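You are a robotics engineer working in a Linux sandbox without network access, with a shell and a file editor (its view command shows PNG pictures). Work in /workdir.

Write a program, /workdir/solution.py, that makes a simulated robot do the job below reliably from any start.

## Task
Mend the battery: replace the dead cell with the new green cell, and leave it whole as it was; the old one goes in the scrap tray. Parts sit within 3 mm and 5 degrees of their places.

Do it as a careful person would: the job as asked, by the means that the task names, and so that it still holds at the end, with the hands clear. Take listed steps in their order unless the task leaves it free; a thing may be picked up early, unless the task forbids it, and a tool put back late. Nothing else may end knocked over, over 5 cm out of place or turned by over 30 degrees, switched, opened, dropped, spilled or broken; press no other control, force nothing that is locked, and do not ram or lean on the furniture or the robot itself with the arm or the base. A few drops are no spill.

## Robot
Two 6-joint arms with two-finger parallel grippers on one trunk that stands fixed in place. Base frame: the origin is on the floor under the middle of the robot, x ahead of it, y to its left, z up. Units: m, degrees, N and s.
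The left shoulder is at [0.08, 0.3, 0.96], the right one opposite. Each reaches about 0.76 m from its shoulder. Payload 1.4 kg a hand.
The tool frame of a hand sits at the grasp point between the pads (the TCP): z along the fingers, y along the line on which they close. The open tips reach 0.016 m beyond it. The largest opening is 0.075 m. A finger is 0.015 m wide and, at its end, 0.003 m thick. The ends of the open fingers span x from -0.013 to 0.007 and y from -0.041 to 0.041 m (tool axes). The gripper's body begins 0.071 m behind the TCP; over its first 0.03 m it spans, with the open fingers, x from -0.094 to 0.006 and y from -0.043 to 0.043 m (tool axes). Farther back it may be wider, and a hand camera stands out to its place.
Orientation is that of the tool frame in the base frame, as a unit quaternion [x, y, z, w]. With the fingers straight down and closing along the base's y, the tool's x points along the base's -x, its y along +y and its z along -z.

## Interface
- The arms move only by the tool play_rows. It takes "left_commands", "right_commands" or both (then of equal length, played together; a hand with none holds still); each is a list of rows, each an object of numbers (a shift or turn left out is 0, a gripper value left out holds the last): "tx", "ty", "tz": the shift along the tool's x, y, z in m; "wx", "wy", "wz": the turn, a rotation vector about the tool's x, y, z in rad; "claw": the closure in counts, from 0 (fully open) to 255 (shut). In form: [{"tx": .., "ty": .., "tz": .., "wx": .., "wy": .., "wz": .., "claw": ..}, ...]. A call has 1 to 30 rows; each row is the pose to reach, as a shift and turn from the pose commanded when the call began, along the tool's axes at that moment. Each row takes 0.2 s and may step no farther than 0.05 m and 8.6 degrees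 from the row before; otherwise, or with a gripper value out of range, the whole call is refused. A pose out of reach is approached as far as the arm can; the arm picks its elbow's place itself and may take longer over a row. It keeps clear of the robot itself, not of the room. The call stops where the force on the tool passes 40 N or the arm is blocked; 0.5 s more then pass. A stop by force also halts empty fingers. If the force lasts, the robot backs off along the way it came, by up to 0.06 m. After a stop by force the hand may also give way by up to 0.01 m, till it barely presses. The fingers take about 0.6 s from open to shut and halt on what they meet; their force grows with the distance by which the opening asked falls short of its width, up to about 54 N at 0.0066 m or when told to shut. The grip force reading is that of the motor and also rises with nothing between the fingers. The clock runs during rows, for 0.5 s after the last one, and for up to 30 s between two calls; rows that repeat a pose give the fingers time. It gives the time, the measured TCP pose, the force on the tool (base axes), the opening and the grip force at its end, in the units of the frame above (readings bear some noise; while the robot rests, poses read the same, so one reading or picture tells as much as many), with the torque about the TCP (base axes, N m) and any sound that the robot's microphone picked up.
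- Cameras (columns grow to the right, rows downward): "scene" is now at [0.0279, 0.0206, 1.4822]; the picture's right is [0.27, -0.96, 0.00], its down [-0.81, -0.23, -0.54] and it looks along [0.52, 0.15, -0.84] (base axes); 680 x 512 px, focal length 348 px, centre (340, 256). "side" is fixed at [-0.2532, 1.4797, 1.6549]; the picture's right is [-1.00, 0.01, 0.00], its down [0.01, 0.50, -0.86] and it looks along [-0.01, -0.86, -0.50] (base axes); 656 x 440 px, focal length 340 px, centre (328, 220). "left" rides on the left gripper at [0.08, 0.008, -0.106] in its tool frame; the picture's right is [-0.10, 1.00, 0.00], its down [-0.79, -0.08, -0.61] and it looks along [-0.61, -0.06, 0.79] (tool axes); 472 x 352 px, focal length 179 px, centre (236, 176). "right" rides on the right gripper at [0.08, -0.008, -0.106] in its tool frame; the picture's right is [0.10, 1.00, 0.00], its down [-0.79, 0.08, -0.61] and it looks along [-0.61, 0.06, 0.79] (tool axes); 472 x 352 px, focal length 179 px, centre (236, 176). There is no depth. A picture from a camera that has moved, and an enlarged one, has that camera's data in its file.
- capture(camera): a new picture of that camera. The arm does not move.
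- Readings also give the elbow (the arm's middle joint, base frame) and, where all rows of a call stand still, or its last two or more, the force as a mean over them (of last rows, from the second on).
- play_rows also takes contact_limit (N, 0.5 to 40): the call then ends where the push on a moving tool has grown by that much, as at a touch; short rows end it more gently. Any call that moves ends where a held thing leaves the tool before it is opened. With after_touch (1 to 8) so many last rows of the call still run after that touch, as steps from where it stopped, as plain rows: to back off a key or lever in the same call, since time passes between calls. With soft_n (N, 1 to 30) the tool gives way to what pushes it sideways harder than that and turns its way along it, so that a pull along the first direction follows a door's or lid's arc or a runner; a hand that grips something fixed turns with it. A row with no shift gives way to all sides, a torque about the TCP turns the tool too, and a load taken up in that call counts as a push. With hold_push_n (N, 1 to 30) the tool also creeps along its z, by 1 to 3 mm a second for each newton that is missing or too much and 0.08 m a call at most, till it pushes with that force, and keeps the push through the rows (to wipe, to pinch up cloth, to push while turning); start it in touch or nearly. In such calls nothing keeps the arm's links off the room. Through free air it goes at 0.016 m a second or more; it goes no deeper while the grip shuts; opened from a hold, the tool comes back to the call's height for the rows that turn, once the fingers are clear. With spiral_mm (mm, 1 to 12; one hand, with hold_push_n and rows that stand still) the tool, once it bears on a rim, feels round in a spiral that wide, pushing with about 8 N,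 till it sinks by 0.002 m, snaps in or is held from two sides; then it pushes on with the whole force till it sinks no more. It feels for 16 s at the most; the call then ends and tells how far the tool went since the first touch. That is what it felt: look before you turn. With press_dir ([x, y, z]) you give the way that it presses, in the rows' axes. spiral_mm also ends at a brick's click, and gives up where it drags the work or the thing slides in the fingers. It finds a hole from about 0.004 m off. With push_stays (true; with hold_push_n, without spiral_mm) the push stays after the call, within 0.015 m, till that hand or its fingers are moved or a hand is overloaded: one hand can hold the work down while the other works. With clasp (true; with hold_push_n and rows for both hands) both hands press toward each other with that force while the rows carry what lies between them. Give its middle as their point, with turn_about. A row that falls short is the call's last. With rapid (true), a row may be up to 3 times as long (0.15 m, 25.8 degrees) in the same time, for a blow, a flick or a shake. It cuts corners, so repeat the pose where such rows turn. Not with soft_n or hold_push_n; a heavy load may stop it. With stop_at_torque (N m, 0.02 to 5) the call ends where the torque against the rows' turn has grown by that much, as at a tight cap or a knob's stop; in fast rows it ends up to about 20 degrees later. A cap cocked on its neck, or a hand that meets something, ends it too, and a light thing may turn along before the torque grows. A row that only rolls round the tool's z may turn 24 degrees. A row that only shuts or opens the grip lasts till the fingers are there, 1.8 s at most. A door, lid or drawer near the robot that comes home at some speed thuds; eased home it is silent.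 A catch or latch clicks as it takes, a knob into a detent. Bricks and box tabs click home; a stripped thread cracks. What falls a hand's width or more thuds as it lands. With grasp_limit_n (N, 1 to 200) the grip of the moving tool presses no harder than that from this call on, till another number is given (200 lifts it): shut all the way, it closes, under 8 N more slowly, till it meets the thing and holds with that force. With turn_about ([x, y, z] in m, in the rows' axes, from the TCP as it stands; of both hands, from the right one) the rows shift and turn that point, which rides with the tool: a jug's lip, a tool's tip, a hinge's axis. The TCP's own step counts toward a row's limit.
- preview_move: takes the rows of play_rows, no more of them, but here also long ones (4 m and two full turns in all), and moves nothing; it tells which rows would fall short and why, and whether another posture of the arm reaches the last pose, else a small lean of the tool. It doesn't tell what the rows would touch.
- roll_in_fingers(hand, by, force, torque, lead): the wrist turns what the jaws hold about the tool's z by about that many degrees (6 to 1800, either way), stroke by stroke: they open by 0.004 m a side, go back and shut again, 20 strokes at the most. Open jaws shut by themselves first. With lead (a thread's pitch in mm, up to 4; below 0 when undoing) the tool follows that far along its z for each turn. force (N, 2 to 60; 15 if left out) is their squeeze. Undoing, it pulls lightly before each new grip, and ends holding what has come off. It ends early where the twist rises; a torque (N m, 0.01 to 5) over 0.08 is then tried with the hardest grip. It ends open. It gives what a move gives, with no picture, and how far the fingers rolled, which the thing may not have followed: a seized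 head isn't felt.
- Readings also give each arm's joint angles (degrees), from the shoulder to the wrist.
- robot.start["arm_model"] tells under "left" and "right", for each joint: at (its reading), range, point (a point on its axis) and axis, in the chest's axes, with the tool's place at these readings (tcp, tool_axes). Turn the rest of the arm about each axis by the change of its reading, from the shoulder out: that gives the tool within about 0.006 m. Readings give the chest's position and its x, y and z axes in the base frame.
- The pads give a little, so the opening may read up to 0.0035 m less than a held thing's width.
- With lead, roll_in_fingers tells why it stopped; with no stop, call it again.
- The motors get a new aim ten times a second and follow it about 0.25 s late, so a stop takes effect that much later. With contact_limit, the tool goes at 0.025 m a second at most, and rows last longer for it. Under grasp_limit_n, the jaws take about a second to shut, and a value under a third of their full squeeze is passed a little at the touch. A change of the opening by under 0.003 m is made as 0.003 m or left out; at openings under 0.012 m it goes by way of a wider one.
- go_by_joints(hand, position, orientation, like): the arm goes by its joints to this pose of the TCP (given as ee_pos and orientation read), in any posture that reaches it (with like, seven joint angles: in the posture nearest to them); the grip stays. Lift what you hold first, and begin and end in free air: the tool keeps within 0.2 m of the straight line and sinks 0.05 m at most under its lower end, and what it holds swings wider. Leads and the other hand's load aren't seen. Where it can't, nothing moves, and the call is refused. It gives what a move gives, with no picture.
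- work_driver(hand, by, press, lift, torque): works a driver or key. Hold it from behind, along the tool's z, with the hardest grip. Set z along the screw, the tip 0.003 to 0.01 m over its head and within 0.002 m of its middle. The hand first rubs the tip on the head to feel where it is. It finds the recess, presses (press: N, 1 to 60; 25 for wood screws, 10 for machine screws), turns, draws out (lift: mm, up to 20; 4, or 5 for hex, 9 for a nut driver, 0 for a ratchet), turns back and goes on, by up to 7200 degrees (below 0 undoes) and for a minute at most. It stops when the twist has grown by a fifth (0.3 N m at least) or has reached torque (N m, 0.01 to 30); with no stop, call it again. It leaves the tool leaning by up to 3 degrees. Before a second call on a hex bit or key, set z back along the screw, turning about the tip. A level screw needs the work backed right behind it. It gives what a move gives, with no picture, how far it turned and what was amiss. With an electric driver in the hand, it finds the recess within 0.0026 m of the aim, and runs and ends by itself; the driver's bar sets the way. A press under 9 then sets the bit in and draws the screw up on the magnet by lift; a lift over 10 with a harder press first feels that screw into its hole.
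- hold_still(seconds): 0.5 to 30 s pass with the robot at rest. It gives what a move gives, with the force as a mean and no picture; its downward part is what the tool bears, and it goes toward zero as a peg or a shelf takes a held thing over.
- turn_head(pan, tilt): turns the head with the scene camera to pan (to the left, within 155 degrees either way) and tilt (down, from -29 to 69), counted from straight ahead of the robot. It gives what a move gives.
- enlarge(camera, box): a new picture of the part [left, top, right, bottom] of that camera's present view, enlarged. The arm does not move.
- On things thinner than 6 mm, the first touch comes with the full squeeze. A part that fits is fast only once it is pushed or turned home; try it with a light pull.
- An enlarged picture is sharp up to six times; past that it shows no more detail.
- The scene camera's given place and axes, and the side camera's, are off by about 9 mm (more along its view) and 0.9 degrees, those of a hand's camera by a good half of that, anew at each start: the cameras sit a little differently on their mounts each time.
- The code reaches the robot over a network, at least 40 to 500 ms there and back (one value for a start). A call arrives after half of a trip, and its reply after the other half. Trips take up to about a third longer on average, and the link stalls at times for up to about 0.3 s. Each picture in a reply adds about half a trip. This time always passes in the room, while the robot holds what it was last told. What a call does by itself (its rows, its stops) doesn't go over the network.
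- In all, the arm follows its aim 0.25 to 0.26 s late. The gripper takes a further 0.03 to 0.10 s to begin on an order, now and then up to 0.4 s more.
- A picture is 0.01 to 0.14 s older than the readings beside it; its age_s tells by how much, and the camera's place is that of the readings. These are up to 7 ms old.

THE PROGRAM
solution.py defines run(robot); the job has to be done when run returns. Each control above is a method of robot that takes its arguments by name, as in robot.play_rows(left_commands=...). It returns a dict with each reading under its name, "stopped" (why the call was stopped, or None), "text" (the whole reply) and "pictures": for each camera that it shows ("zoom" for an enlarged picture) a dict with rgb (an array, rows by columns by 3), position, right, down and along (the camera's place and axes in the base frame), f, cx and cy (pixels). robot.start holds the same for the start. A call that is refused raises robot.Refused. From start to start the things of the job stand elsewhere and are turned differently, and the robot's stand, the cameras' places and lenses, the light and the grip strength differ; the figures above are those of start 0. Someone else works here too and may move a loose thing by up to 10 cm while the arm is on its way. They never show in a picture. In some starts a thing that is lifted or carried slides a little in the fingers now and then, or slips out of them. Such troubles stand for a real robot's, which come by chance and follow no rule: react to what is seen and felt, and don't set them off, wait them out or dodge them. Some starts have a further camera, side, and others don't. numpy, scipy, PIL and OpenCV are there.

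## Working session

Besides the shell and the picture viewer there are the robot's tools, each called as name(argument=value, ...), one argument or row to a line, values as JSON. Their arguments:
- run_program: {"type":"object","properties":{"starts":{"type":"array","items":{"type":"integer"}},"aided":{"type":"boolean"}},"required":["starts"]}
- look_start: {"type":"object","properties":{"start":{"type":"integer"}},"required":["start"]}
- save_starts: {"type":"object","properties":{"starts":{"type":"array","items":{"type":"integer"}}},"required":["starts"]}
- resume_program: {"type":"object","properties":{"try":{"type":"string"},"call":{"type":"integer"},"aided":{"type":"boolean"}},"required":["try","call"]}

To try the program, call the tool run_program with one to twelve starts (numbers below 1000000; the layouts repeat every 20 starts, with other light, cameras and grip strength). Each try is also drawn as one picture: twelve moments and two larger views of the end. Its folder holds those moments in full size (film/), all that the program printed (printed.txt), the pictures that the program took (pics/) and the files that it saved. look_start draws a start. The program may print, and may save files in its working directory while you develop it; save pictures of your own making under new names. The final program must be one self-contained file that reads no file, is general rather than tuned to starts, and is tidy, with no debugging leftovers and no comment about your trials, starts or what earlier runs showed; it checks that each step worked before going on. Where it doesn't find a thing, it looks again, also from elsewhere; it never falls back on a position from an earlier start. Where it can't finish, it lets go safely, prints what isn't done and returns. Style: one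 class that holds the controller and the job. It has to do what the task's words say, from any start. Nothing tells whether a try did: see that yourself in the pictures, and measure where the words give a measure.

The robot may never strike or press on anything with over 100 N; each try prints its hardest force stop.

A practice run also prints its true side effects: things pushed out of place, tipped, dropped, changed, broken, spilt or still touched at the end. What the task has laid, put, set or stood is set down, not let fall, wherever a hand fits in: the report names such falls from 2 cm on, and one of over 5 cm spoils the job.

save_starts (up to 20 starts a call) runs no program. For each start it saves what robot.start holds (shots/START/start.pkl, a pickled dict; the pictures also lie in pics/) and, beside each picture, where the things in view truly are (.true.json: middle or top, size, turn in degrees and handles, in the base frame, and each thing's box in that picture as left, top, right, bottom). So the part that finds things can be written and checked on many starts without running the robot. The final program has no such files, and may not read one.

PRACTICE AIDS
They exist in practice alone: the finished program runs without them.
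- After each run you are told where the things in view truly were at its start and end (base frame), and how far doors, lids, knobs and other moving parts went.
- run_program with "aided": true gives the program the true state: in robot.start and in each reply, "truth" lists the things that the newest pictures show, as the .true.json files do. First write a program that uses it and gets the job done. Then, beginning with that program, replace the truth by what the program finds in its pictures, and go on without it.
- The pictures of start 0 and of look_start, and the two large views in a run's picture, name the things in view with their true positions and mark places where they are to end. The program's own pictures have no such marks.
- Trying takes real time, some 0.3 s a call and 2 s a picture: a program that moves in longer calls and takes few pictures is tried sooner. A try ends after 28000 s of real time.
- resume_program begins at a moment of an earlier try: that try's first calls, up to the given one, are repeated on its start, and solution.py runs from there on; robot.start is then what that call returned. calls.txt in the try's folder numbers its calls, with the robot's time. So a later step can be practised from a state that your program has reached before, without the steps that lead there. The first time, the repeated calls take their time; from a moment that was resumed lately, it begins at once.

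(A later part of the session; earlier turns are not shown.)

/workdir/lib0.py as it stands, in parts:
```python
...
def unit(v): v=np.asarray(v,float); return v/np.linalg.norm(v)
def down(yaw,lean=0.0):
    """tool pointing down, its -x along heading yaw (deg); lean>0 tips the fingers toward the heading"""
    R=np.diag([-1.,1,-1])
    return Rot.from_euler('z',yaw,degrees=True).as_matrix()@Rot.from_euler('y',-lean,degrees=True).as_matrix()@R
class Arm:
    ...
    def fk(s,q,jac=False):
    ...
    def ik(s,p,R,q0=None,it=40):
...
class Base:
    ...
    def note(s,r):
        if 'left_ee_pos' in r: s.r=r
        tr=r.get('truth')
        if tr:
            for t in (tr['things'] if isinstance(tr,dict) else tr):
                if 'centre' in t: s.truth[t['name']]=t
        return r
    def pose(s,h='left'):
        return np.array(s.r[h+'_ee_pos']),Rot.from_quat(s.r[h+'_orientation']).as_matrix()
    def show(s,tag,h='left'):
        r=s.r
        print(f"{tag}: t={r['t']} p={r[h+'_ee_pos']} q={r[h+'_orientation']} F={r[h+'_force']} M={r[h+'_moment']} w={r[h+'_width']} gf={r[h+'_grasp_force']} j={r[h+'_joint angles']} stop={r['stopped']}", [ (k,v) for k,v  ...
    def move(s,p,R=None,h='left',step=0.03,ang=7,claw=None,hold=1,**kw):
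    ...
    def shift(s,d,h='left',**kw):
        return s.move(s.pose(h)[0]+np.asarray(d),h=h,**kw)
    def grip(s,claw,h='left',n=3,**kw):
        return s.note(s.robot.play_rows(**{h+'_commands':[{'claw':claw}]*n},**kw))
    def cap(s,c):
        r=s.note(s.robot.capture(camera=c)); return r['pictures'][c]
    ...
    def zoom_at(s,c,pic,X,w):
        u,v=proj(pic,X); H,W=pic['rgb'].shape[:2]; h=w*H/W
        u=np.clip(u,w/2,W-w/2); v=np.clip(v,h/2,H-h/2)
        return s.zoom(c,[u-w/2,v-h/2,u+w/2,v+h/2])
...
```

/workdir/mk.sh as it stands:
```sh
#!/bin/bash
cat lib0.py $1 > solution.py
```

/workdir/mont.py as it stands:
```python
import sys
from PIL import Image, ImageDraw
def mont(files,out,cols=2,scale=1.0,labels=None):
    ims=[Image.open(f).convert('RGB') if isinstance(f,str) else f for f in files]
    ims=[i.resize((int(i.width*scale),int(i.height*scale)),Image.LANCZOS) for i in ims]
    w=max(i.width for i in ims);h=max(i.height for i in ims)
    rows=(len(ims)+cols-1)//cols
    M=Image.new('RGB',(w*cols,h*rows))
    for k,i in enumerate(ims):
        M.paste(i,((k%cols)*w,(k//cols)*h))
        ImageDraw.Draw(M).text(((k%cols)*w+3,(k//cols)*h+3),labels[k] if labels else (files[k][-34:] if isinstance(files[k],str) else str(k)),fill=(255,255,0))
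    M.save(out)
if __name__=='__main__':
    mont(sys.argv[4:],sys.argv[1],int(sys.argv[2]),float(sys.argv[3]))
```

View /workdir/v/a.png

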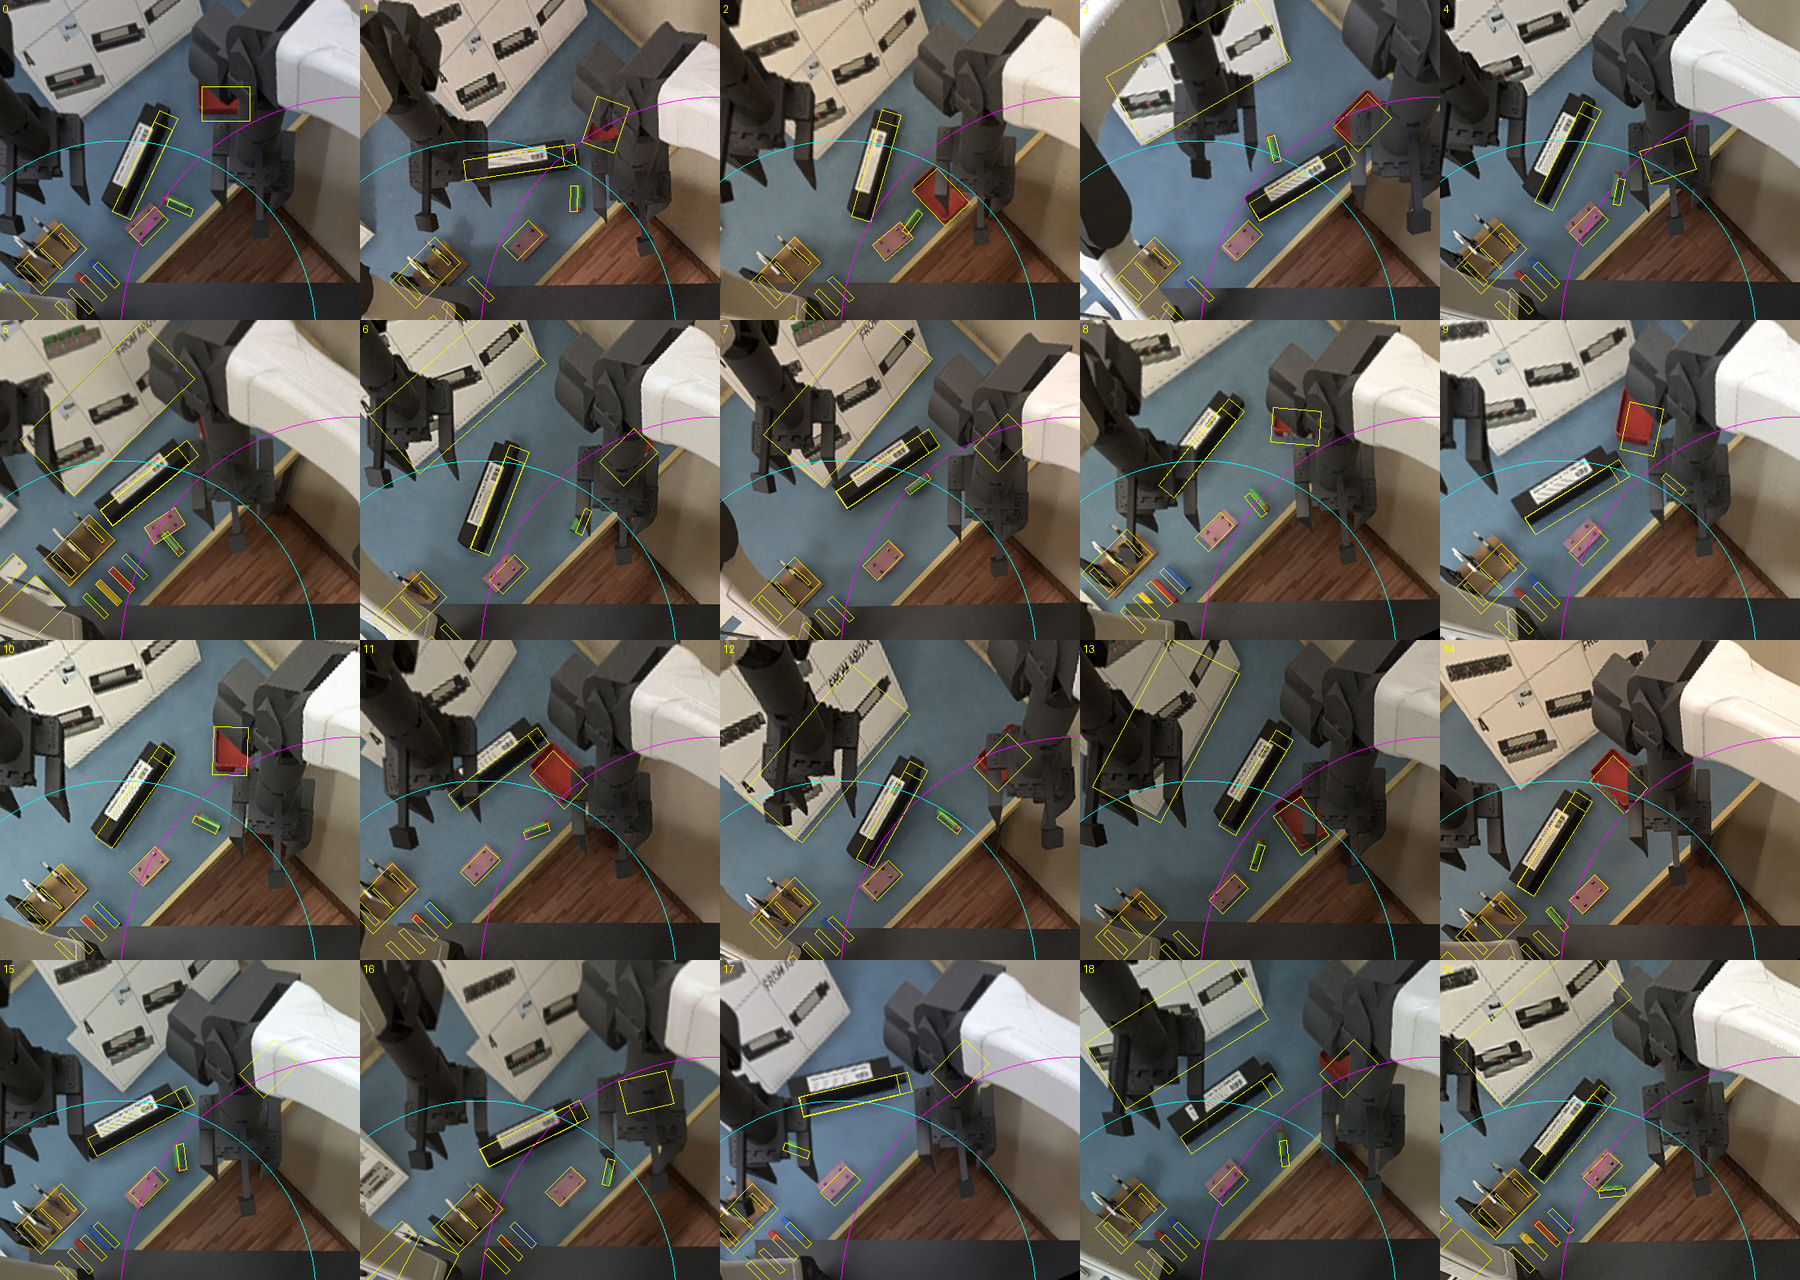

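run_program(
  starts=[3],
  aided=true,
)

```text
start 3: the program ran to its end; ended at 29 s after 24 calls; force stops 0; side effects: none; picture: runs/005_start3/film.png
truly, at the start (base frame, m): battery shell middle [0.441, 0.044, 0.755], turned -59.0 degrees; green cell middle [0.527, 0.114, 0.749], turned 15.0 degrees; black battery cover middle [0.434, 0.057, 0.766], turned -59.0 degrees; scrap tray top [0.593, -0.107, 0.744], turned -45.0 degrees; cradle middle [0.299, 0.193, 0.747], turned -45.0 degrees; red controller card middle [0.259, 0.396, 0.786], turned -45.0 degrees; blue bumper middle [0.177, 0.298, 0.747], turned -45.0 degrees; white dust filter middle [0.218, 0.437, 0.79], turned -45.0 degrees; fan rack middle [0.218, 0.437, 0.75], turned -45.0 degrees; yellow bumper middle [0.112, 0.363, 0.747], turned -45.0 degrees; case fan middle [0.18, 0.475, 0.781], turned -45.0 degrees; leaflet middle [0.728, 0.304, 0.873], turned -60.0 degrees; green bumper middle [0.079, 0.396, 0.747], turned -45.0 degrees; scrap tray middle [0.593, -0.107, 0.752], turned -45.0 degrees
truly, at the end (base frame, m): battery shell middle [0.441, 0.044, 0.755], turned -59.0 degrees; green cell middle [0.527, 0.114, 0.749], turned 15.0 degrees; black battery cover middle [0.434, 0.057, 0.766], turned -59.0 degrees; scrap tray top [0.593, -0.107, 0.744], turned -45.0 degrees; scrap tray middle [0.593, -0.107, 0.752], turned -45.0 degrees; cradle middle [0.299, 0.193, 0.747], turned -45.0 degrees; blue bumper middle [0.177, 0.298, 0.747], turned -45.0 degrees; leaflet middle [0.728, 0.304, 0.873], turned -60.0 degrees; red controller card middle [0.259, 0.396, 0.786], turned -45.0 degrees; white dust filter middle [0.218, 0.437, 0.79], turned -45.0 degrees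; fan rack middle [0.218, 0.437, 0.75], turned -45.0 degrees
19.4] stop=None []
   R: t=23.7 p=[0.4901, -0.0699, 0.7552] q=[0.845, -0.486, -0.205, -0.086] F=[1.0, -2.1, 19.3] M=[-0.09, 0.06, 0.02] w=0.0 gf=36.8 j=[24.5, 67.3, 0.0, 51.2, 67.6, 65.0, -97.1] stop=None []
{'name': 'battery shell', 'centre': [0.441, 0.044, 0.755], 'size': [0.278, 0.05, 0.031], 'yaw': -59.0, 'tilt': 0, 'foot_top_z': [0.74, 0.771]} {'name': 'black battery cover', 'centre': [0.434, 0.057, 0.766], 'size': [0.248, 0.05, 0.036], 'yaw': -59.0, 'tilt': 0, 'foot_top_z': [0.748, 0.784]}
lift: t=25.3 p=[0.4285, 0.0657, 0.8809] q=[0.453, 0.891, 0.0, 0.001] F=[-2.1, 1.5, -0.4] M=[-0.01, -0.01, -0.02] w=0.0 gf=10.6 j=[34.4, 51.0, 0.0, 53.8, 75.0, 90.1, -19.4] stop=None []
   R: t=25.3 p=[0.4901, -0.0699, 0.7552] q=[0.845, -0.486, -0.205, -0.086] F=[0.8, -1.3, 20.1] M=[-0.08, 0.03, 0.01] w=0.0 gf=37.0 j=[24.5, 67.3, 0.0, 51.2, 67.6, 65.0, -97.1] stop=None []
{'name': 'battery shell', 'centre': [0.441, 0.044, 0.755], 'size': [0.278, 0.05, 0.031], 'yaw': -59.0, 'tilt': 0, 'foot_top_z': [0.74, 0.771]} {'name': 'black battery cover', 'centre': [0.434, 0.057, 0.766], 'size': [0.248, 0.05, 0.036], 'yaw': -59.0, 'tilt': 0, 'foot_top_z': [0.748, 0.784]}
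lift: t=27.0 p=[0.4288, 0.0656, 0.8897] q=[0.453, 0.891, 0.001, 0.002] F=[-3.6, 1.5, -0.2] M=[0.01, -0.05, -0.04] w=0.0 gf=10.7 j=[34.4, 51.0, 0.0, 51.9, 76.9, 90.1, -19.5] stop=None []
   R: t=27.0 p=[0.4901, -0.0699, 0.7552] q=[0.845, -0.486, -0.205, -0.086] F=[0.9, -2.7, 19.6] M=[-0.07, 0.05, 0.04] w=0.0 gf=36.5 j=[24.5, 67.3, 0.0, 51.2, 67.6, 65.0, -97.1] stop=None []
{'name': 'battery shell', 'centre': [0.441, 0.044, 0.755], 'size': [0.278, 0.05, 0.031], 'yaw': -59.0, 'tilt': 0, 'foot_top_z': [0.74, 0.771]} {'name': 'black battery cover', 'centre': [0.434, 0.057, 0.766], 'size': [0.248, 0.05, 0.036], 'yaw': -59.0, 'tilt': 0, 'foot_top_z': [0.748, 0.784]}
lift: t=28.7 p=[0.4296, 0.0662, 0.8968] q=[0.452, 0.892, 0.0, 0.001] F=[-0.7, 2.0, -0.1] M=[0.01, 0.02, 0.03] w=0.0 gf=10.6 j=[34.3, 51.3, 0.0, 49.7, 78.9, 90.1, -19.5] stop=None []
   R: t=28.7 p=[0.4901, -0.0699, 0.7552] q=[0.845, -0.486, -0.205, -0.086] F=[1.0, -0.9, 21.1] M=[-0.08, 0.05, 0.01] w=0.0 gf=36.2 j=[24.5, 67.3, 0.0, 51.2, 67.6, 65.0, -97.1] stop=None []
{'name': 'battery shell', 'centre': [0.441, 0.044, 0.755], 'size': [0.278, 0.05, 0.031], 'yaw': -59.0, 'tilt': 0, 'foot_top_z': [0.74, 0.771]} {'name': 'black battery cover', 'centre': [0.434, 0.057, 0.766], 'size': [0.248, 0.05, 0.036], 'yaw': -59.0, 'tilt': 0, 'foot_top_z': [0.748, 0.784]}
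```

```bash
cd /workdir; head -c 3000 runs/005_start3/printed.txt | cut -c1-330; cd runs/005_start3/pics; ls *.png | tr '\n' ' '; python ../../../mont.py ../../../v/a.png 3 0.7 $(ls *.png | grep -v ^000 | head -6)
```

```text
R above: t=4.2 p=[0.5284, -0.051, 0.8864] q=[0.841, -0.496, -0.145, -0.162] F=[-4.7, -1.5, -2.8] M=[0.18, -0.36, 0.02] w=0.0 gf=36.8 j=[24.9, 61.7, 0.0, 32.3, 79.7, 65.6, -92.7] stop=None []
R above: t=5.7 p=[0.4671, -0.0799, 0.8132] q=[0.84, -0.491, -0.225, -0.056] F=[0.2, -0.4, -0.2] M=[0.04, -0.03, -0.01] w=0.0 gf=36.4 j=[24.7, 60.8, 0.0, 50.9, 78.6, 65.2, -97.0] stop=None []
R touch: t=9.5 p=[0.4918, -0.0684, 0.7684] q=[0.846, -0.485, -0.204, -0.086] F=[2.2, 0.8, -0.5] M=[-0.03, 0.02, 0.0] w=0.0 gf=36.5 j=[24.7, 66.7, 0.0, 49.3, 69.9, 65.1, -97.0] stop=stopped in row 13 (right hand): the force on the tool changed by as much as was asked; the commanded pose now lies on the row's line, as far along as
t: 9.5
left_ee_pos: [0.359, 0.1661, 0.957]
left_orientation: [0.003, 1.0, 0.0, 0.003]
left_force: [-0.1, 0.4, -0.3]
left_moment: [-0.01, 0.0, 0.01]
left_width: 0.075
left_grasp_force: 0.0
left_joint angles: [21.4, 21.1, 0.0, 84.6, 74.0, 90.2, 21.1]
left_elbow: [0.1671, 0.2581, 1.206]
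right_ee_pos: [
R push: t=12.2 p=[0.4902, -0.0699, 0.7552] q=[0.846, -0.486, -0.204, -0.084] F=[1.3, -2.2, 20.7] M=[-0.09, 0.02, 0.02] w=0.0 gf=36.7 j=[24.6, 67.3, 0.0, 51.2, 67.7, 65.2, -97.1] stop=None []
t: 12.2
left_ee_pos: [0.359, 0.1661, 0.957]
left_orientation: [0.003, 1.0, 0.0, 0.003]
left_force: [-0.6, 0.0, -0.3]
left_mean force: [0.21, -0.03, -0.33]
left_moment: [0.0, 0.0, -0.02]
left_width: 0.075
left_grasp_force: 0.0
left_joint angles: [21.4, 21.1, 0.0, 84.6, 74.0, 90.2, 21.1]
left_elbow: [
above: t=14.6 p=[0.4267, 0.067, 0.8508] q=[0.45, 0.893, 0.0, 0.004] F=[-2.2, 2.0, 0.6] M=[-0.05, -0.02, -0.01] w=0.075 gf=0.0 j=[34.4, 50.7, 0.0, 61.3, 67.6, 90.0, -19.2] stop=None []
down: t=15.5 p=[0.4266, 0.0671, 0.8497] q=[0.45, 0.893, -0.001, 0.003] F=[-1.0, 1.5, 0.0] M=[0.01, -0.01, -0.01] w=0.075 gf=0.1 j=[34.4, 50.8, 0.0, 61.3, 67.6, 90.0, -19.2] stop=None []
grip: t=18.9 p=[0.4272, 0.0665, 0.8491] q=[0.452, 0.892, 0.001, 0.002] F=[-1.9, 1.2, 0.6] M=[0.03, 0.01, 0.01] w=0.0 gf=9.9 j=[34.4, 51.3, 0.0, 60.6, 67.9, 90.1, -19.4] stop=None []
lift: t=20.4 p=[0.4269, 0.0675, 0.8558] q=[0.452, 0.892, 0.002, -0.001] F=[-0.3, 1.1, -0.1] M=[-0.01, -0.05, -0.01] w=0.0 gf=10.8 j=[34.3, 51.2, 0.0, 59.3, 69.7, 90.1, -19.4] stop=None []
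   R: t=20.4 p=[0.4901, -0.0699, 0.7552] q=[0.846, -0.485, -0.205, -0.085] F=[-0.3, -0.9, 20.1] M=[-0.12, 0.06, 0.02] w=0.0 gf=36.6 j=[24.5, 67.3, 0.0, 51.2, 67.6, 65.0, -97.1] stop=None []
{'name': 'battery shell', 'centre': [0.441, 0.044, 0.755], 'size': [0.278, 0.05, 0.031], 'yaw': -59.0, 'tilt': 0, 'foot_top_z': [0.74, 0.771]} {'name': 'black battery cover', 'centre': [0.434, 0.057, 0.766], 'size': [0.248, 0.05, 0.036], 'yaw': -59.0, 'tilt': 0, 'foot_top_z': [0.748, 0.784]}
lift: t=22.1 p=[0.4276, 0.0664, 0.8645] q=[0.452, 0.892, 0.001, 0.0] F=[-1.2, 0.1, 0.5] M=[0.0, 0.0, -0.02] w=0.0 gf=10.6 j=[34.4, 51.1, 0.0, 57.3, 71.6, 90.1, -19.4] stop=None []
   R: t=22.1 p=[0.4901, -0.0699, 0.7552] q=[0.845, -0.486, -0.205, -0.086] 
000_left.png 000_right.png 000_scene.png 000_side.png 004_right.png 005_scene.png 006_zoom.png 008_zoom.png 009_right.png 017_zoom.png 019_zoom.png 021_zoom.png 024_zoom.png 026_zoom.png 028_zoom.png 
```

View /workdir/v/a.png

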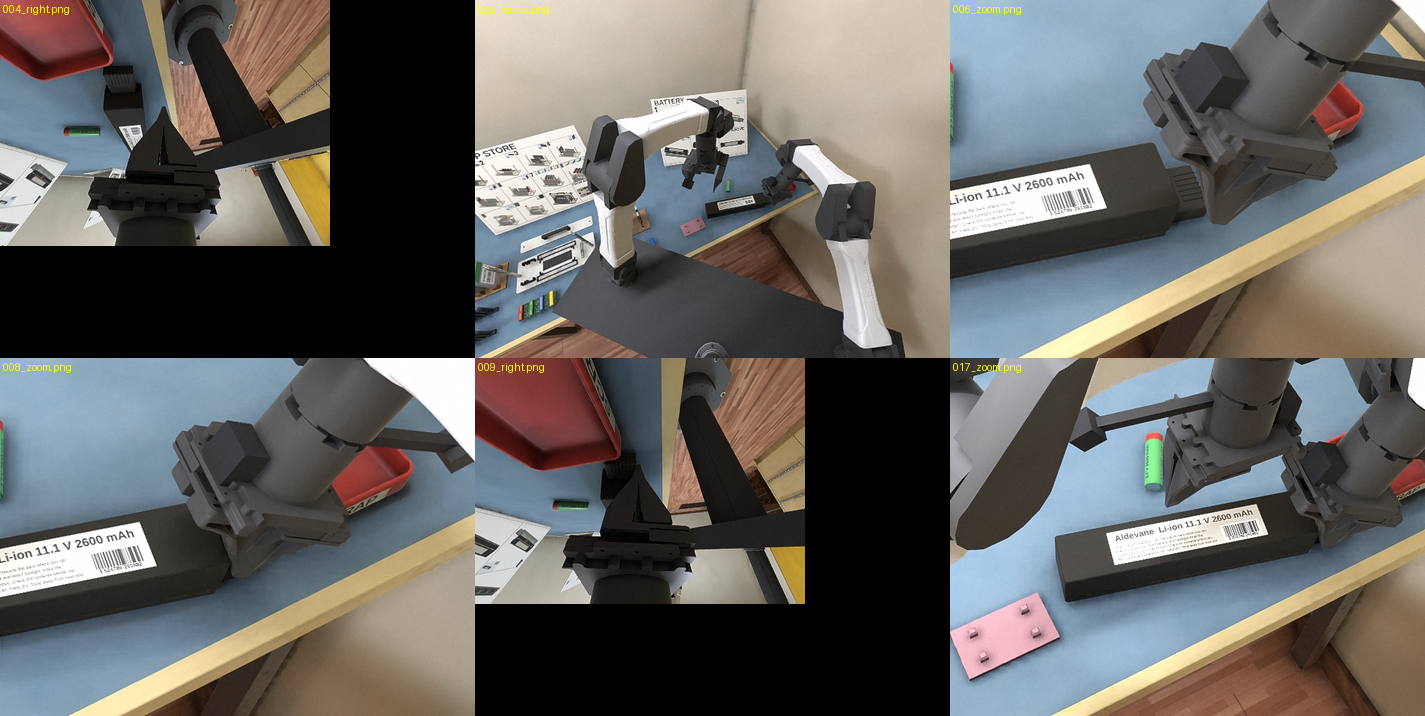

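```bash
cd /workdir; python - <<'E'
import pickle,numpy as np
from lib0 import *
d=pickle.load(open('shots/3/start.pkl','rb'))
A=Arm(d['arm_model']['right'],np.array(d['chest position']))
L=Arm(d['arm_model']['left'],np.array(d['chest position']))
for s in (0,3,8):
    dd=pickle.load(open(f'shots/{s}/start.pkl','rb')); 
    a=Arm(dd['arm_model']['left'],np.array(dd['chest position']))
    print(np.round(a.fk(np.radians([10,50,70,60,90,-15]))[0],4), np.round(a.rng.T*57.3))
K=np.array([0.506,-0.063,0.88])
for z in (0.88,0.81,0.77):
    K[2]=z
    q,e=A.ik(K,down(121,25)); print(z,np.degrees(q).round(1),e)
# reach table: radial distance vs lean at heights, heading along the arm
for roll in (0,90):
  for z in (0.76,0.80,0.85,0.9):
    out=[]
    for lean in (0,10,20,30,40,50):
        ok=[]
        q=None
        for r in np.arange(0.2,0.8,0.01):
            R=down(0,lean)@Rot.from_euler('z',roll,degrees=True).as_matrix()
            q,e=L.ik(np.array([0.06+r,0.3,z]),R,it=60)
            if e<1e-3 and np.degrees(q[2])>12 and abs(np.degrees(q[3]))<80: ok.append(r)
        out.append((lean,round(min(ok),2),round(max(ok),2)) if ok else (lean,None))
    print(roll,z,[tuple(float(x) if x is not None else None for x in o) for o in out])
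E
grep -o "stop=stopped.*" runs/005_start3/printed.txt
```

```text
[0.4776 0.2379 0.819 ] [[-148.  -88.    2.  -88.    2. -118.]
 [ 173.  118.  175.   88.  178.  118.]]
[0.4776 0.238  0.8187] [[-148.  -88.    2.  -88.    2. -118.]
 [ 173.  118.  175.   88.  178.  118.]]
[0.4775 0.2379 0.8188] [[-148.  -88.    2.  -88.    2. -118.]
 [ 173.  118.  175.   88.  178.  118.]]
0.88 [ 24.6  69.7  17.2  88.   65.2 -97. ] 0.042973242367916234
0.81 [ 24.5  65.2  42.5  75.3  65.2 -97.1] 9.893419620909555e-06
0.77 [ 24.5  67.4  47.5  68.2  65.2 -97.1] 7.132873189213475e-05
0 0.76 [(0.0, 0.2, 0.49), (10.0, 0.2, 0.53), (20.0, 0.2, 0.57), (30.0, 0.2, 0.61), (40.0, 0.23, 0.65), (50.0, 0.26, 0.69)]
0 0.8 [(0.0, 0.2, 0.48), (10.0, 0.2, 0.52), (20.0, 0.2, 0.57), (30.0, 0.2, 0.61), (40.0, 0.21, 0.65), (50.0, 0.26, 0.69)]
0 0.85 [(0.0, 0.2, 0.46), (10.0, 0.2, 0.51), (20.0, 0.2, 0.56), (30.0, 0.2, 0.6), (40.0, 0.2, 0.64), (50.0, 0.21, 0.68)]
0 0.9 [(0.0, 0.2, 0.43), (10.0, 0.2, 0.49), (20.0, 0.2, 0.54), (30.0, 0.2, 0.59), (40.0, 0.2, 0.63), (50.0, 0.2, 0.67)]
90 0.76 [(0.0, 0.2, 0.53), (10.0, 0.2, 0.57), (20.0, 0.2, 0.61), (30.0, 0.22, 0.65), (40.0, 0.25, 0.69), (50.0, 0.3, 0.71)]
90 0.8 [(0.0, 0.2, 0.52), (10.0, 0.2, 0.57), (20.0, 0.2, 0.61), (30.0, 0.2, 0.65), (40.0, 0.25, 0.68), (50.0, 0.29, 0.71)]
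90 0.85 [(0.0, 0.2, 0.5), (10.0, 0.2, 0.56), (20.0, 0.2, 0.6), (30.0, 0.2, 0.64), (40.0, 0.2, 0.68), (50.0, 0.27, 0.71)]
90 0.9 [(0.0, 0.2, 0.47), (10.0, 0.2, 0.54), (20.0, 0.2, 0.59), (30.0, 0.2, 0.63), (40.0, 0.2, 0.67), (50.0, 0.2, 0.71)]
stop=stopped in row 13 (right hand): the force on the tool changed by as much as was asked; the commanded pose now lies on the row's line, as far along as the tool got []
```

```bash
cd /workdir; cat >> lib0.py <<'E'
def hv(a): return np.array([np.cos(np.radians(a)),np.sin(np.radians(a)),0.])
def tool(z,heading):
    z=unit(z); h=hv(heading); x=-unit(h-z*(h@z)); return np.stack([x,np.cross(z,x),z],1)
def brief(t): return f"{t['name']} {t['centre']} yaw {t['yaw']} tilt {t['tilt']} {t['foot_top_z']}"
E
cat > e2.py <<'E'
def run(robot):
    b=Base(robot)
    c=b.truth['black battery cover']; C=np.array(c['centre']); yaw=c['yaw']
    ax=hv(yaw); lat=hv(yaw+90)
    R=down(yaw)
    K=C+ax*0.141
    RR=tool(np.array([0,0,-1])+0.45*lat-0.55*ax,yaw+90)
    b.move([K[0],K[1],0.86],RR,h='right',claw=255); b.show('R above','right')
    b.move([K[0],K[1],0.80],RR,h='right'); b.show('R above','right')
    b.move([K[0],K[1],0.79],RR,h='right'); b.show('R above','right')
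    b.cap('right')
    sc=b.cap('scene'); b.zoom_at('scene',sc,K*[1,1,0]+[0,0,0.76],110)
    r=b.note(robot.play_rows(right_commands=[{}]*14,hold_push_n=20,push_stays=True,press_dir=list(map(float,b.pose('right')[1].T@[0,0,-1])))); b.show('R push','right'); print(r['text'][-600:])
    b.zoom_at('scene',sc,K*[1,1,0]+[0,0,0.76],110)
    b.cap('right')
    p0,R0=b.pose()
    for a in (-0.04,0,0.02,0.04,0.06,0.08):
        for lean in (0,15):
            rows=[]
            for z in (0.86,0.778):
                P=C+ax*a; P[2]=z
                rows.append(dict(zip(('tx','ty','tz','wx','wy','wz'),map(float,np.r_[R0.T@(P-p0),Rot.from_matrix(R0.T@down(yaw,lean)).as_rotvec()]))))
            print(a,lean,robot.preview_move(left_commands=rows)['text'])
E
./mk.sh e2.py
```

```text
(no output)
```

run_program(
  starts=[3],
  aided=true,
)

```text
start 3: the program ran to its end; ended at 11 s after 21 calls; force stops 0; side effects: pack shell is still touched; picture: runs/006_start3/film.png
truly, at the start (base frame, m): battery shell middle [0.441, 0.044, 0.755], turned -59.0 degrees; green cell middle [0.527, 0.114, 0.749], turned 15.0 degrees; black battery cover middle [0.434, 0.057, 0.766], turned -59.0 degrees; scrap tray top [0.593, -0.107, 0.744], turned -45.0 degrees; cradle middle [0.299, 0.193, 0.747], turned -45.0 degrees; red controller card middle [0.259, 0.396, 0.786], turned -45.0 degrees; blue bumper middle [0.177, 0.298, 0.747], turned -45.0 degrees; white dust filter middle [0.218, 0.437, 0.79], turned -45.0 degrees; fan rack middle [0.218, 0.437, 0.75], turned -45.0 degrees; yellow bumper middle [0.112, 0.363, 0.747], turned -45.0 degrees; case fan middle [0.18, 0.475, 0.781], turned -45.0 degrees; leaflet middle [0.728, 0.304, 0.873], turned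 -60.0 degrees; green bumper middle [0.079, 0.396, 0.747], turned -45.0 degrees; scrap tray middle [0.593, -0.107, 0.752], turned -45.0 degrees
truly, at the end (base frame, m): battery shell middle [0.441, 0.045, 0.755], turned -59.0 degrees; green cell middle [0.527, 0.114, 0.749], turned 15.0 degrees; black battery cover middle [0.434, 0.058, 0.766], turned -59.0 degrees; scrap tray top [0.593, -0.107, 0.744], turned -45.0 degrees; scrap tray middle [0.593, -0.107, 0.752], turned -45.0 degrees; cradle middle [0.299, 0.193, 0.747], turned -45.0 degrees; red controller card middle [0.259, 0.396, 0.786], turned -45.0 degrees; blue bumper middle [0.177, 0.298, 0.747], turned -45.0 degrees; white dust filter middle [0.218, 0.437, 0.79], turned -45.0 degrees; fan rack middle [0.218, 0.437, 0.75], turned -45.0 degrees; yellow bumper middle [0.112, 0.363, 0.747], turned -45.0 degrees; case fan middle [0.18, 0.475, 0.781], turned -45.0 degrees; leaflet middle [0.728, 0.304, 0.873], turned -60.0 degrees; green bumper middle [0.079, 0.396, 0.747], turned -45.0 degrees
R above: t=2.8 p=[0.5069, -0.0651, 0.8601] q=[-0.206, 0.931, 0.281, 0.112] F=[-2.4, -0.6, -0.8] M=[0.02, 0.0, 0.02] w=0.0 gf=36.8 j=[18.2, 50.8, 0.0, 63.5, 47.7, 59.2, -1.8] stop=None []
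R above: t=4.2 p=[0.504, -0.0639, 0.7993] q=[-0.211, 0.93, 0.284, 0.105] F=[1.2, -0.2, -0.2] M=[0.01, 0.01, -0.04] w=0.0 gf=36.4 j=[18.3, 55.7, 0.0, 68.7, 38.5, 58.7, -2.5] stop=None []
R above: t=5.3 p=[0.5081, -0.0634, 0.7899] q=[-0.211, 0.929, 0.285, 0.108] F=[-2.9, -0.5, 0.5] M=[-0.02, -0.06, 0.0] w=0.0 gf=36.3 j=[18.2, 57.2, 0.0, 68.2, 37.2, 58.6, -2.5] stop=None []
R push: t=9.3 p=[0.5062, -0.0614, 0.7711] q=[-0.202, 0.924, 0.308, 0.101] F=[-0.2, -8.2, 19.9] M=[-0.09, 0.13, 0.05] w=0.0 gf=36.3 j=[17.6, 59.8, 0.0, 68.8, 34.3, 55.7, -1.7] stop=None []
[0.1671, 0.2581, 1.206]
right_ee_pos: [0.5062, -0.0614, 0.7711]
right_orientation: [-0.202, 0.924, 0.308, 0.101]
right_force: [-0.2, -8.2, 19.9]
right_mean force: [-0.49, -6.17, 14.59]
right_still pressing with: 20
right_moment: [-0.09, 0.13, 0.05]
right_width: 0.0
right_grasp_force: 36.3
right_joint angles: [17.6, 59.8, 0.0, 68.8, 34.3, 55.7, -1.7]
right_elbow: [0.2971, -0.225, 1.0931]
right joints allow a turn about the tool's z of: [120.0, -120.0]
chest position: [-0.0003, 0.0, 0.9599]
chest axes: [[1.0, 0.0, 0.0003], [0.0, 1.0, 0.0001], [-0.0003, -0.0001, 1.0]]
head pan, tilt: [18.8, 54.2]
-0.04 0 every row is in reach
-0.04 15 every row is in reach
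0 0 every row is in reach
0 15 every row is in reach
0.02 0 every row is in reach
0.02 15 every row is in reach
0.04 0 left hand would fall short: row 1 (row 1: joint 4 at its end (1 is at the shoulder); short by 0.01 m and 3.0 degrees; another posture of the arm reaches the last pose)
0.04 15 every row is in reach
0.06 0 left hand would fall short: row 1, 2 (row 1: joint 4 at its end (1 is at the shoulder); short by 0.042 m and 11.0 degrees; no clear posture reaches the last pose from here; it does with the tool turned by [-4.0, -15.0, 0.0] degrees about the base axes)
0.06 15 every row is in reach
0.08 0 left hand would fall short: row 1, 2 (row 1: joint 4 at its end (1 is at the shoulder); short by 0.068 m and 16.0 degrees; no clear posture reaches the last pose from here; it does with the tool turned by [-13.0, -8.0, 0.0] degrees about the base axes)
0.08 15 every row is in reach
```

```bash
cd /workdir; cat runs/006_start3/calls.txt | head -10 | tr '\n' ';'; cat > e3.py <<'E'
def run(robot):
    b=Base(robot)
    sc=b.cap('scene')
    c=b.truth['black battery cover']; C=np.array(c['centre']); yaw=c['yaw']
    ax=hv(yaw); lat=hv(yaw+90)
    R=down(yaw,5)
    b.move([C[0],C[1],0.85],R); b.show('above')
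    b.move([C[0],C[1],0.778],R,step=0.01); b.show('down')
    b.grip(255,grasp_limit_n=40); b.show('grip')
    for i in range(6):
        r=b.shift([0,0,0.008],step=0.004); b.show('lift'); b.show('   R','right')
        b.zoom_at('scene',sc,C,160)
        print(brief(b.truth['battery shell']),brief(b.truth['black battery cover']))
E
./mk.sh e3.py
```

```text
1 2.8 s play_rows;2 4.2 s play_rows;3 5.3 s play_rows;4 5.4 s capture;5 5.6 s capture;6 5.8 s enlarge;7 9.3 s play_rows;8 9.5 s enlarge;9 9.7 s capture;10 9.8 s preview_move;
```

resume_program(
  try="runs/006_start3",
  call=9,
  aided=true,
)

```text
start 3: the program ran to its end; ended at 28 s after 16 calls; force stops 0; side effects: pack shell is still touched; pack cover is still touched; picture: runs/007_start3/film.png
truly, at the start (base frame, m): battery shell middle [0.441, 0.044, 0.755], turned -59.0 degrees; green cell middle [0.527, 0.114, 0.749], turned 15.0 degrees; black battery cover middle [0.434, 0.057, 0.766], turned -59.0 degrees; scrap tray top [0.593, -0.107, 0.744], turned -45.0 degrees; cradle middle [0.299, 0.193, 0.747], turned -45.0 degrees; red controller card middle [0.259, 0.396, 0.786], turned -45.0 degrees; blue bumper middle [0.177, 0.298, 0.747], turned -45.0 degrees; white dust filter middle [0.218, 0.437, 0.79], turned -45.0 degrees; fan rack middle [0.218, 0.437, 0.75], turned -45.0 degrees; yellow bumper middle [0.112, 0.363, 0.747], turned -45.0 degrees; case fan middle [0.18, 0.475, 0.781], turned -45.0 degrees; leaflet middle [0.728, 0.304, 0.873], turned -60.0 degrees; green bumper middle [0.079, 0.396, 0.747], turned -45.0 degrees; scrap tray middle [0.593, -0.107, 0.752], turned -45.0 degrees
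truly, at the end (base frame, m): battery shell middle [0.444, 0.052, 0.789], turned -58.0 degrees; green cell middle [0.527, 0.114, 0.749], turned 15.0 degrees; black battery cover middle [0.438, 0.063, 0.802], turned -58.0 degrees; scrap tray top [0.593, -0.107, 0.744], turned -45.0 degrees; scrap tray middle [0.593, -0.107, 0.752], turned -45.0 degrees; cradle middle [0.299, 0.193, 0.747], turned -45.0 degrees; blue bumper middle [0.177, 0.298, 0.747], turned -45.0 degrees; leaflet middle [0.728, 0.304, 0.873], turned -60.0 degrees; red controller card middle [0.259, 0.396, 0.786], turned -45.0 degrees; white dust filter middle [0.218, 0.437, 0.79], turned -45.0 degrees; fan rack middle [0.218, 0.437, 0.75], turned -45.0 degrees; yellow bumper middle [0.112, 0.363, 0.747], turned -45.0 degrees
=[-0.7, 0.1, -7.4] M=[0.24, -0.13, -0.12] w=0.0508 gf=29.8 j=[34.7, 53.6, 0.0, 70.5, 52.2, 88.6, -25.2] stop=None []
   R: t=20.6 p=[0.5068, -0.0565, 0.7715] q=[-0.201, 0.919, 0.323, 0.103] F=[0.1, -5.7, 20.0] M=[0.02, 0.11, 0.04] w=0.0 gf=36.5 j=[17.6, 60.0, 0.0, 69.0, 33.0, 54.1, -1.2] stop=None []
battery shell [0.444, 0.051, 0.761] yaw -60.0 tilt 2 [0.74, 0.781] black battery cover [0.437, 0.064, 0.772] yaw -60.0 tilt 2 [0.749, 0.794]
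lift: t=22.8 p=[0.4365, 0.059, 0.7942] q=[0.501, 0.865, -0.013, 0.033] F=[0.4, 0.1, -8.0] M=[0.3, -0.12, -0.08] w=0.0504 gf=32.3 j=[34.6, 53.1, 0.0, 69.6, 53.4, 88.8, -25.6] stop=None []
   R: t=22.8 p=[0.5072, -0.0555, 0.7726] q=[-0.201, 0.918, 0.325, 0.105] F=[0.7, -6.2, 18.2] M=[0.02, 0.15, 0.0] w=0.0 gf=36.5 j=[17.6, 60.0, 0.0, 69.0, 32.8, 53.9, -1.1] stop=None []
battery shell [0.445, 0.052, 0.767] yaw -60.0 tilt 5 [0.74, 0.795] black battery cover [0.438, 0.064, 0.779] yaw -60.0 tilt 5 [0.75, 0.808]
lift: t=24.4 p=[0.4366, 0.0589, 0.803] q=[0.502, 0.864, -0.012, 0.035] F=[2.6, -0.9, -6.8] M=[0.2, -0.15, -0.1] w=0.0498 gf=29.3 j=[34.7, 52.2, 0.0, 69.1, 54.6, 88.9, -25.7] stop=None []
   R: t=24.4 p=[0.5081, -0.0537, 0.7737] q=[-0.203, 0.916, 0.33, 0.107] F=[0.3, -5.1, 20.0] M=[0.0, 0.16, -0.02] w=0.0 gf=36.3 j=[17.7, 60.0, 0.0, 69.0, 32.4, 53.4, -1.0] stop=None []
battery shell [0.444, 0.052, 0.775] yaw -59.0 tilt 8 [0.739, 0.811] black battery cover [0.438, 0.064, 0.788] yaw -59.0 tilt 8 [0.752, 0.824]
lift: t=26.5 p=[0.4367, 0.0585, 0.8108] q=[0.502, 0.864, -0.015, 0.035] F=[0.5, -0.6, -9.0] M=[0.37, -0.06, -0.1] w=0.0497 gf=32.7 j=[34.6, 51.7, 0.0, 68.2, 56.0, 88.6, -25.8] stop=None []
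   R: t=26.5 p=[0.5084, -0.0526, 0.7742] q=[-0.203, 0.915, 0.332, 0.109] F=[0.2, -5.1, 18.8] M=[0.01, 0.13, 0.06] w=0.0 gf=36.3 j=[17.7, 60.0, 0.0, 69.0, 32.1, 53.1, -0.9] stop=None []
battery shell [0.444, 0.052, 0.782] yaw -58.0 tilt 11 [0.739, 0.825] black battery cover [0.438, 0.063, 0.795] yaw -58.0 tilt 11 [0.753, 0.837]
lift: t=28.1 p=[0.4372, 0.0576, 0.8181] q=[0.503, 0.864, -0.017, 0.035] F=[0.1, -2.2, -8.9] M=[0.44, 0.0, -0.17] w=0.0496 gf=31.3 j=[34.6, 51.4, 0.0, 67.0, 57.5, 88.4, -25.8] stop=None []
   R: t=28.1 p=[0.5085, -0.0512, 0.7747] q=[-0.204, 0.914, 0.334, 0.11] F=[-0.4, -5.2, 18.7] M=[0.02, 0.13, 0.07] w=0.0 gf=37.0 j=[17.8, 60.0, 0.0, 69.0, 31.9, 52.8, -0.9] stop=None []
battery shell [0.444, 0.052, 0.789] yaw -58.0 tilt 14 [0.74, 0.838] black battery cover [0.438, 0.063, 0.802] yaw -58.0 tilt 14 [0.755, 0.85]
```

```bash
cd /workdir; cat > e3.py <<'E'
def run(robot):
    b=Base(robot)
    sc=b.cap('scene')
    c=b.truth['black battery cover']; C=np.array(c['centre']); yaw=c['yaw']
    ax=hv(yaw); lat=hv(yaw+90)
    R=down(yaw,30)
    G=C+ax*0.085
    b.move([G[0]-0.04*ax[0],G[1]-0.04*ax[1],0.85],R); b.show('above')
    b.move([G[0],G[1],0.772],R,step=0.01); b.show('down')
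    b.zoom_at('scene',sc,C,160)
    b.grip(255,grasp_limit_n=200); b.show('grip')
    for i in range(6):
        r=b.shift([0,0,0.008],step=0.004); b.show('lift'); b.show('   R','right')
        b.zoom_at('scene',sc,C,160)
        print(brief(b.truth['battery shell']),brief(b.truth['black battery cover']))
E
./mk.sh e3.py
```

```text
(no output)
```

resume_program(
  try="runs/006_start3",
  call=9,
  aided=true,
)

```text
start 3: the program ran to its end; ended at 27 s after 17 calls; force stops 0; side effects: pack shell is still touched; pack cover is still touched; picture: runs/008_start3/film.png
truly, at the start (base frame, m): battery shell middle [0.441, 0.044, 0.755], turned -59.0 degrees; green cell middle [0.527, 0.114, 0.749], turned 15.0 degrees; black battery cover middle [0.434, 0.057, 0.766], turned -59.0 degrees; scrap tray top [0.593, -0.107, 0.744], turned -45.0 degrees; cradle middle [0.299, 0.193, 0.747], turned -45.0 degrees; red controller card middle [0.259, 0.396, 0.786], turned -45.0 degrees; blue bumper middle [0.177, 0.298, 0.747], turned -45.0 degrees; white dust filter middle [0.218, 0.437, 0.79], turned -45.0 degrees; fan rack middle [0.218, 0.437, 0.75], turned -45.0 degrees; yellow bumper middle [0.112, 0.363, 0.747], turned -45.0 degrees; case fan middle [0.18, 0.475, 0.781], turned -45.0 degrees; leaflet middle [0.728, 0.304, 0.873], turned -60.0 degrees; green bumper middle [0.079, 0.396, 0.747], turned -45.0 degrees; scrap tray middle [0.593, -0.107, 0.752], turned -45.0 degrees
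truly, at the end (base frame, m): battery shell middle [0.442, 0.048, 0.755], turned -59.0 degrees; green cell middle [0.394, 0.119, 0.757], turned -59.0 degrees; green cell middle [0.527, 0.114, 0.749], turned 15.0 degrees; green cell middle [0.467, -0.001, 0.757], turned -59.0 degrees; white clamp strip middle [0.43, 0.059, 0.773], turned -59.0 degrees; black battery cover middle [0.436, 0.058, 0.809], turned -58.0 degrees; dead cell middle [0.43, 0.059, 0.757], turned -59.0 degrees; scrap tray top [0.593, -0.107, 0.744], turned -45.0 degrees; scrap tray middle [0.593, -0.107, 0.752], turned -45.0 degrees; cradle middle [0.299, 0.193, 0.747], turned -45.0 degrees; leaflet middle [0.728, 0.304, 0.873], turned -60.0 degrees; blue bumper middle [0.177, 0.298, 0.747], turned -45.0 degrees
6] F=[2.2, -1.7, -2.2] M=[-0.07, -0.01, -0.02] w=0.05 gf=52.5 j=[35.3, 50.2, 0.0, 79.8, 22.0, 78.2, -21.5] stop=None []
   R: t=20.4 p=[0.5076, -0.0581, 0.7711] q=[-0.202, 0.92, 0.318, 0.105] F=[1.4, -8.0, 20.1] M=[-0.05, 0.16, 0.04] w=0.0 gf=36.8 j=[17.6, 60.0, 0.0, 69.0, 33.1, 54.6, -1.4] stop=None []
battery shell [0.442, 0.048, 0.755] yaw -59.0 tilt 0 [0.74, 0.771] black battery cover [0.435, 0.058, 0.778] yaw -58.0 tilt 1 [0.76, 0.797]
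lift: t=22.0 p=[0.4783, -0.018, 0.7931] q=[0.481, 0.837, -0.128, 0.226] F=[0.8, 0.3, -1.3] M=[-0.1, -0.08, 0.02] w=0.0498 gf=52.6 j=[35.3, 49.5, 0.0, 79.4, 23.3, 78.2, -21.5] stop=None []
   R: t=22.0 p=[0.5075, -0.0576, 0.771] q=[-0.202, 0.92, 0.319, 0.105] F=[1.2, -7.2, 19.9] M=[-0.02, 0.13, 0.04] w=0.0 gf=36.3 j=[17.6, 60.0, 0.0, 69.1, 33.0, 54.6, -1.4] stop=None []
battery shell [0.442, 0.048, 0.755] yaw -59.0 tilt 0 [0.74, 0.771] black battery cover [0.435, 0.058, 0.786] yaw -58.0 tilt 1 [0.767, 0.804]
lift: t=23.6 p=[0.4782, -0.0184, 0.8014] q=[0.48, 0.838, -0.128, 0.226] F=[0.9, 0.2, -1.0] M=[-0.06, -0.08, -0.02] w=0.0498 gf=52.6 j=[35.3, 48.7, 0.0, 78.8, 24.7, 78.2, -21.4] stop=None []
   R: t=23.6 p=[0.5075, -0.0574, 0.771] q=[-0.202, 0.92, 0.319, 0.105] F=[0.1, -6.5, 19.6] M=[-0.08, 0.19, 0.04] w=0.0 gf=36.0 j=[17.6, 60.0, 0.0, 69.1, 33.0, 54.5, -1.3] stop=None []
battery shell [0.442, 0.048, 0.755] yaw -59.0 tilt 0 [0.74, 0.771] black battery cover [0.435, 0.058, 0.794] yaw -58.0 tilt 1 [0.775, 0.812]
lift: t=25.3 p=[0.4785, -0.0179, 0.8091] q=[0.48, 0.838, -0.128, 0.225] F=[0.8, 0.4, -1.6] M=[-0.06, -0.08, 0.03] w=0.0498 gf=52.4 j=[35.2, 48.1, 0.0, 78.1, 26.1, 78.2, -21.4] stop=None []
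   R: t=25.3 p=[0.5075, -0.0573, 0.771] q=[-0.202, 0.92, 0.319, 0.105] F=[1.4, -6.3, 19.7] M=[-0.01, 0.18, 0.03] w=0.0 gf=36.5 j=[17.6, 60.0, 0.0, 69.1, 32.9, 54.5, -1.3] stop=None []
battery shell [0.442, 0.048, 0.755] yaw -59.0 tilt 0 [0.74, 0.771] black battery cover [0.435, 0.058, 0.801] yaw -58.0 tilt 1 [0.783, 0.82]
lift: t=26.9 p=[0.4792, -0.0177, 0.8172] q=[0.48, 0.838, -0.128, 0.225] F=[-0.1, 0.4, -3.2] M=[-0.07, -0.03, 0.03] w=0.0498 gf=52.5 j=[35.2, 47.4, 0.0, 77.2, 27.5, 78.2, -21.5] stop=None []
   R: t=26.9 p=[0.5075, -0.0571, 0.771] q=[-0.202, 0.92, 0.32, 0.105] F=[0.6, -7.0, 18.6] M=[-0.03, 0.16, 0.05] w=0.0 gf=36.8 j=[17.6, 60.0, 0.0, 69.1, 32.9, 54.5, -1.3] stop=None []
battery shell [0.442, 0.048, 0.755] yaw -59.0 tilt 0 [0.74, 0.771] black battery cover [0.436, 0.058, 0.809] yaw -58.0 tilt 1 [0.791, 0.828]
```

```bash
cd /workdir; cd runs/008*/; head -8 printed.txt | cut -c1-300; cd pics; python ../../../mont.py ../../../v/a.png 2 0.8 $(ls *zoom.png | tail -7 | sed -n '1p;3p;5p;7p')
```

```text
above: t=12.7 p=[0.4566, 0.0201, 0.8498] q=[0.473, 0.843, -0.126, 0.225] F=[0.3, 0.3, 0.3] M=[-0.02, 0.01, 0.03] w=0.075 gf=0.0 j=[32.9, 36.1, 0.0, 89.0, 27.5, 77.5, -22.6] stop=None []
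down: t=15.4 p=[0.477, -0.0169, 0.772] q=[0.479, 0.839, -0.13, 0.223] F=[-1.9, 1.2, 0.7] M=[0.01, -0.01, -0.01] w=0.075 gf=0.0 j=[35.2, 51.6, 0.0, 80.6, 20.3, 78.0, -21.4] stop=None []
grip: t=17.3 p=[0.4766, -0.0164, 0.7715] q=[0.486, 0.836, -0.126, 0.223] F=[-1.3, -0.1, 4.1] M=[0.18, -0.28, -0.12] w=0.0503 gf=54.2 j=[35.3, 51.5, 0.0, 80.8, 20.2, 78.2, -22.2] stop=None []
lift: t=18.8 p=[0.4771, -0.0168, 0.7764] q=[0.485, 0.836, -0.126, 0.225] F=[-1.4, 0.0, -2.5] M=[-0.11, -0.08, -0.1] w=0.05 gf=53.1 j=[35.3, 51.0, 0.0, 80.7, 20.7, 78.2, -22.1] stop=None [('heard', 'pop')]
   R: t=18.8 p=[0.5078, -0.0584, 0.7713] q=[-0.202, 0.921, 0.316, 0.104] F=[-0.5, -7.7, 18.1] M=[-0.06, 0.16, 0.06] w=0.0 gf=36.2 j=[17.6, 60.0, 0.0, 68.7, 33.5, 54.8, -1.5] stop=None [('heard', 'pop')]
battery shell [0.442, 0.048, 0.755] yaw -59.0 tilt 0 [0.74, 0.771] black battery cover [0.435, 0.06, 0.769] yaw -59.0 tilt 0 [0.751, 0.787]
lift: t=20.4 p=[0.4778, -0.0187, 0.7864] q=[0.481, 0.837, -0.128, 0.226] F=[2.2, -1.7, -2.2] M=[-0.07, -0.01, -0.02] w=0.05 gf=52.5 j=[35.3, 50.2, 0.0, 79.8, 22.0, 78.2, -21.5] stop=None []
   R: t=20.4 p=[0.5076, -0.0581, 0.7711] q=[-0.202, 0.92, 0.318, 0.105] F=[1.4, -8.0, 20.1] M=[-0.05, 0.16, 0.04] w=0.0 gf=36.8 j=[17.6, 60.0, 0.0, 69.0, 33.1, 54.6, -1.4] stop=None []
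```

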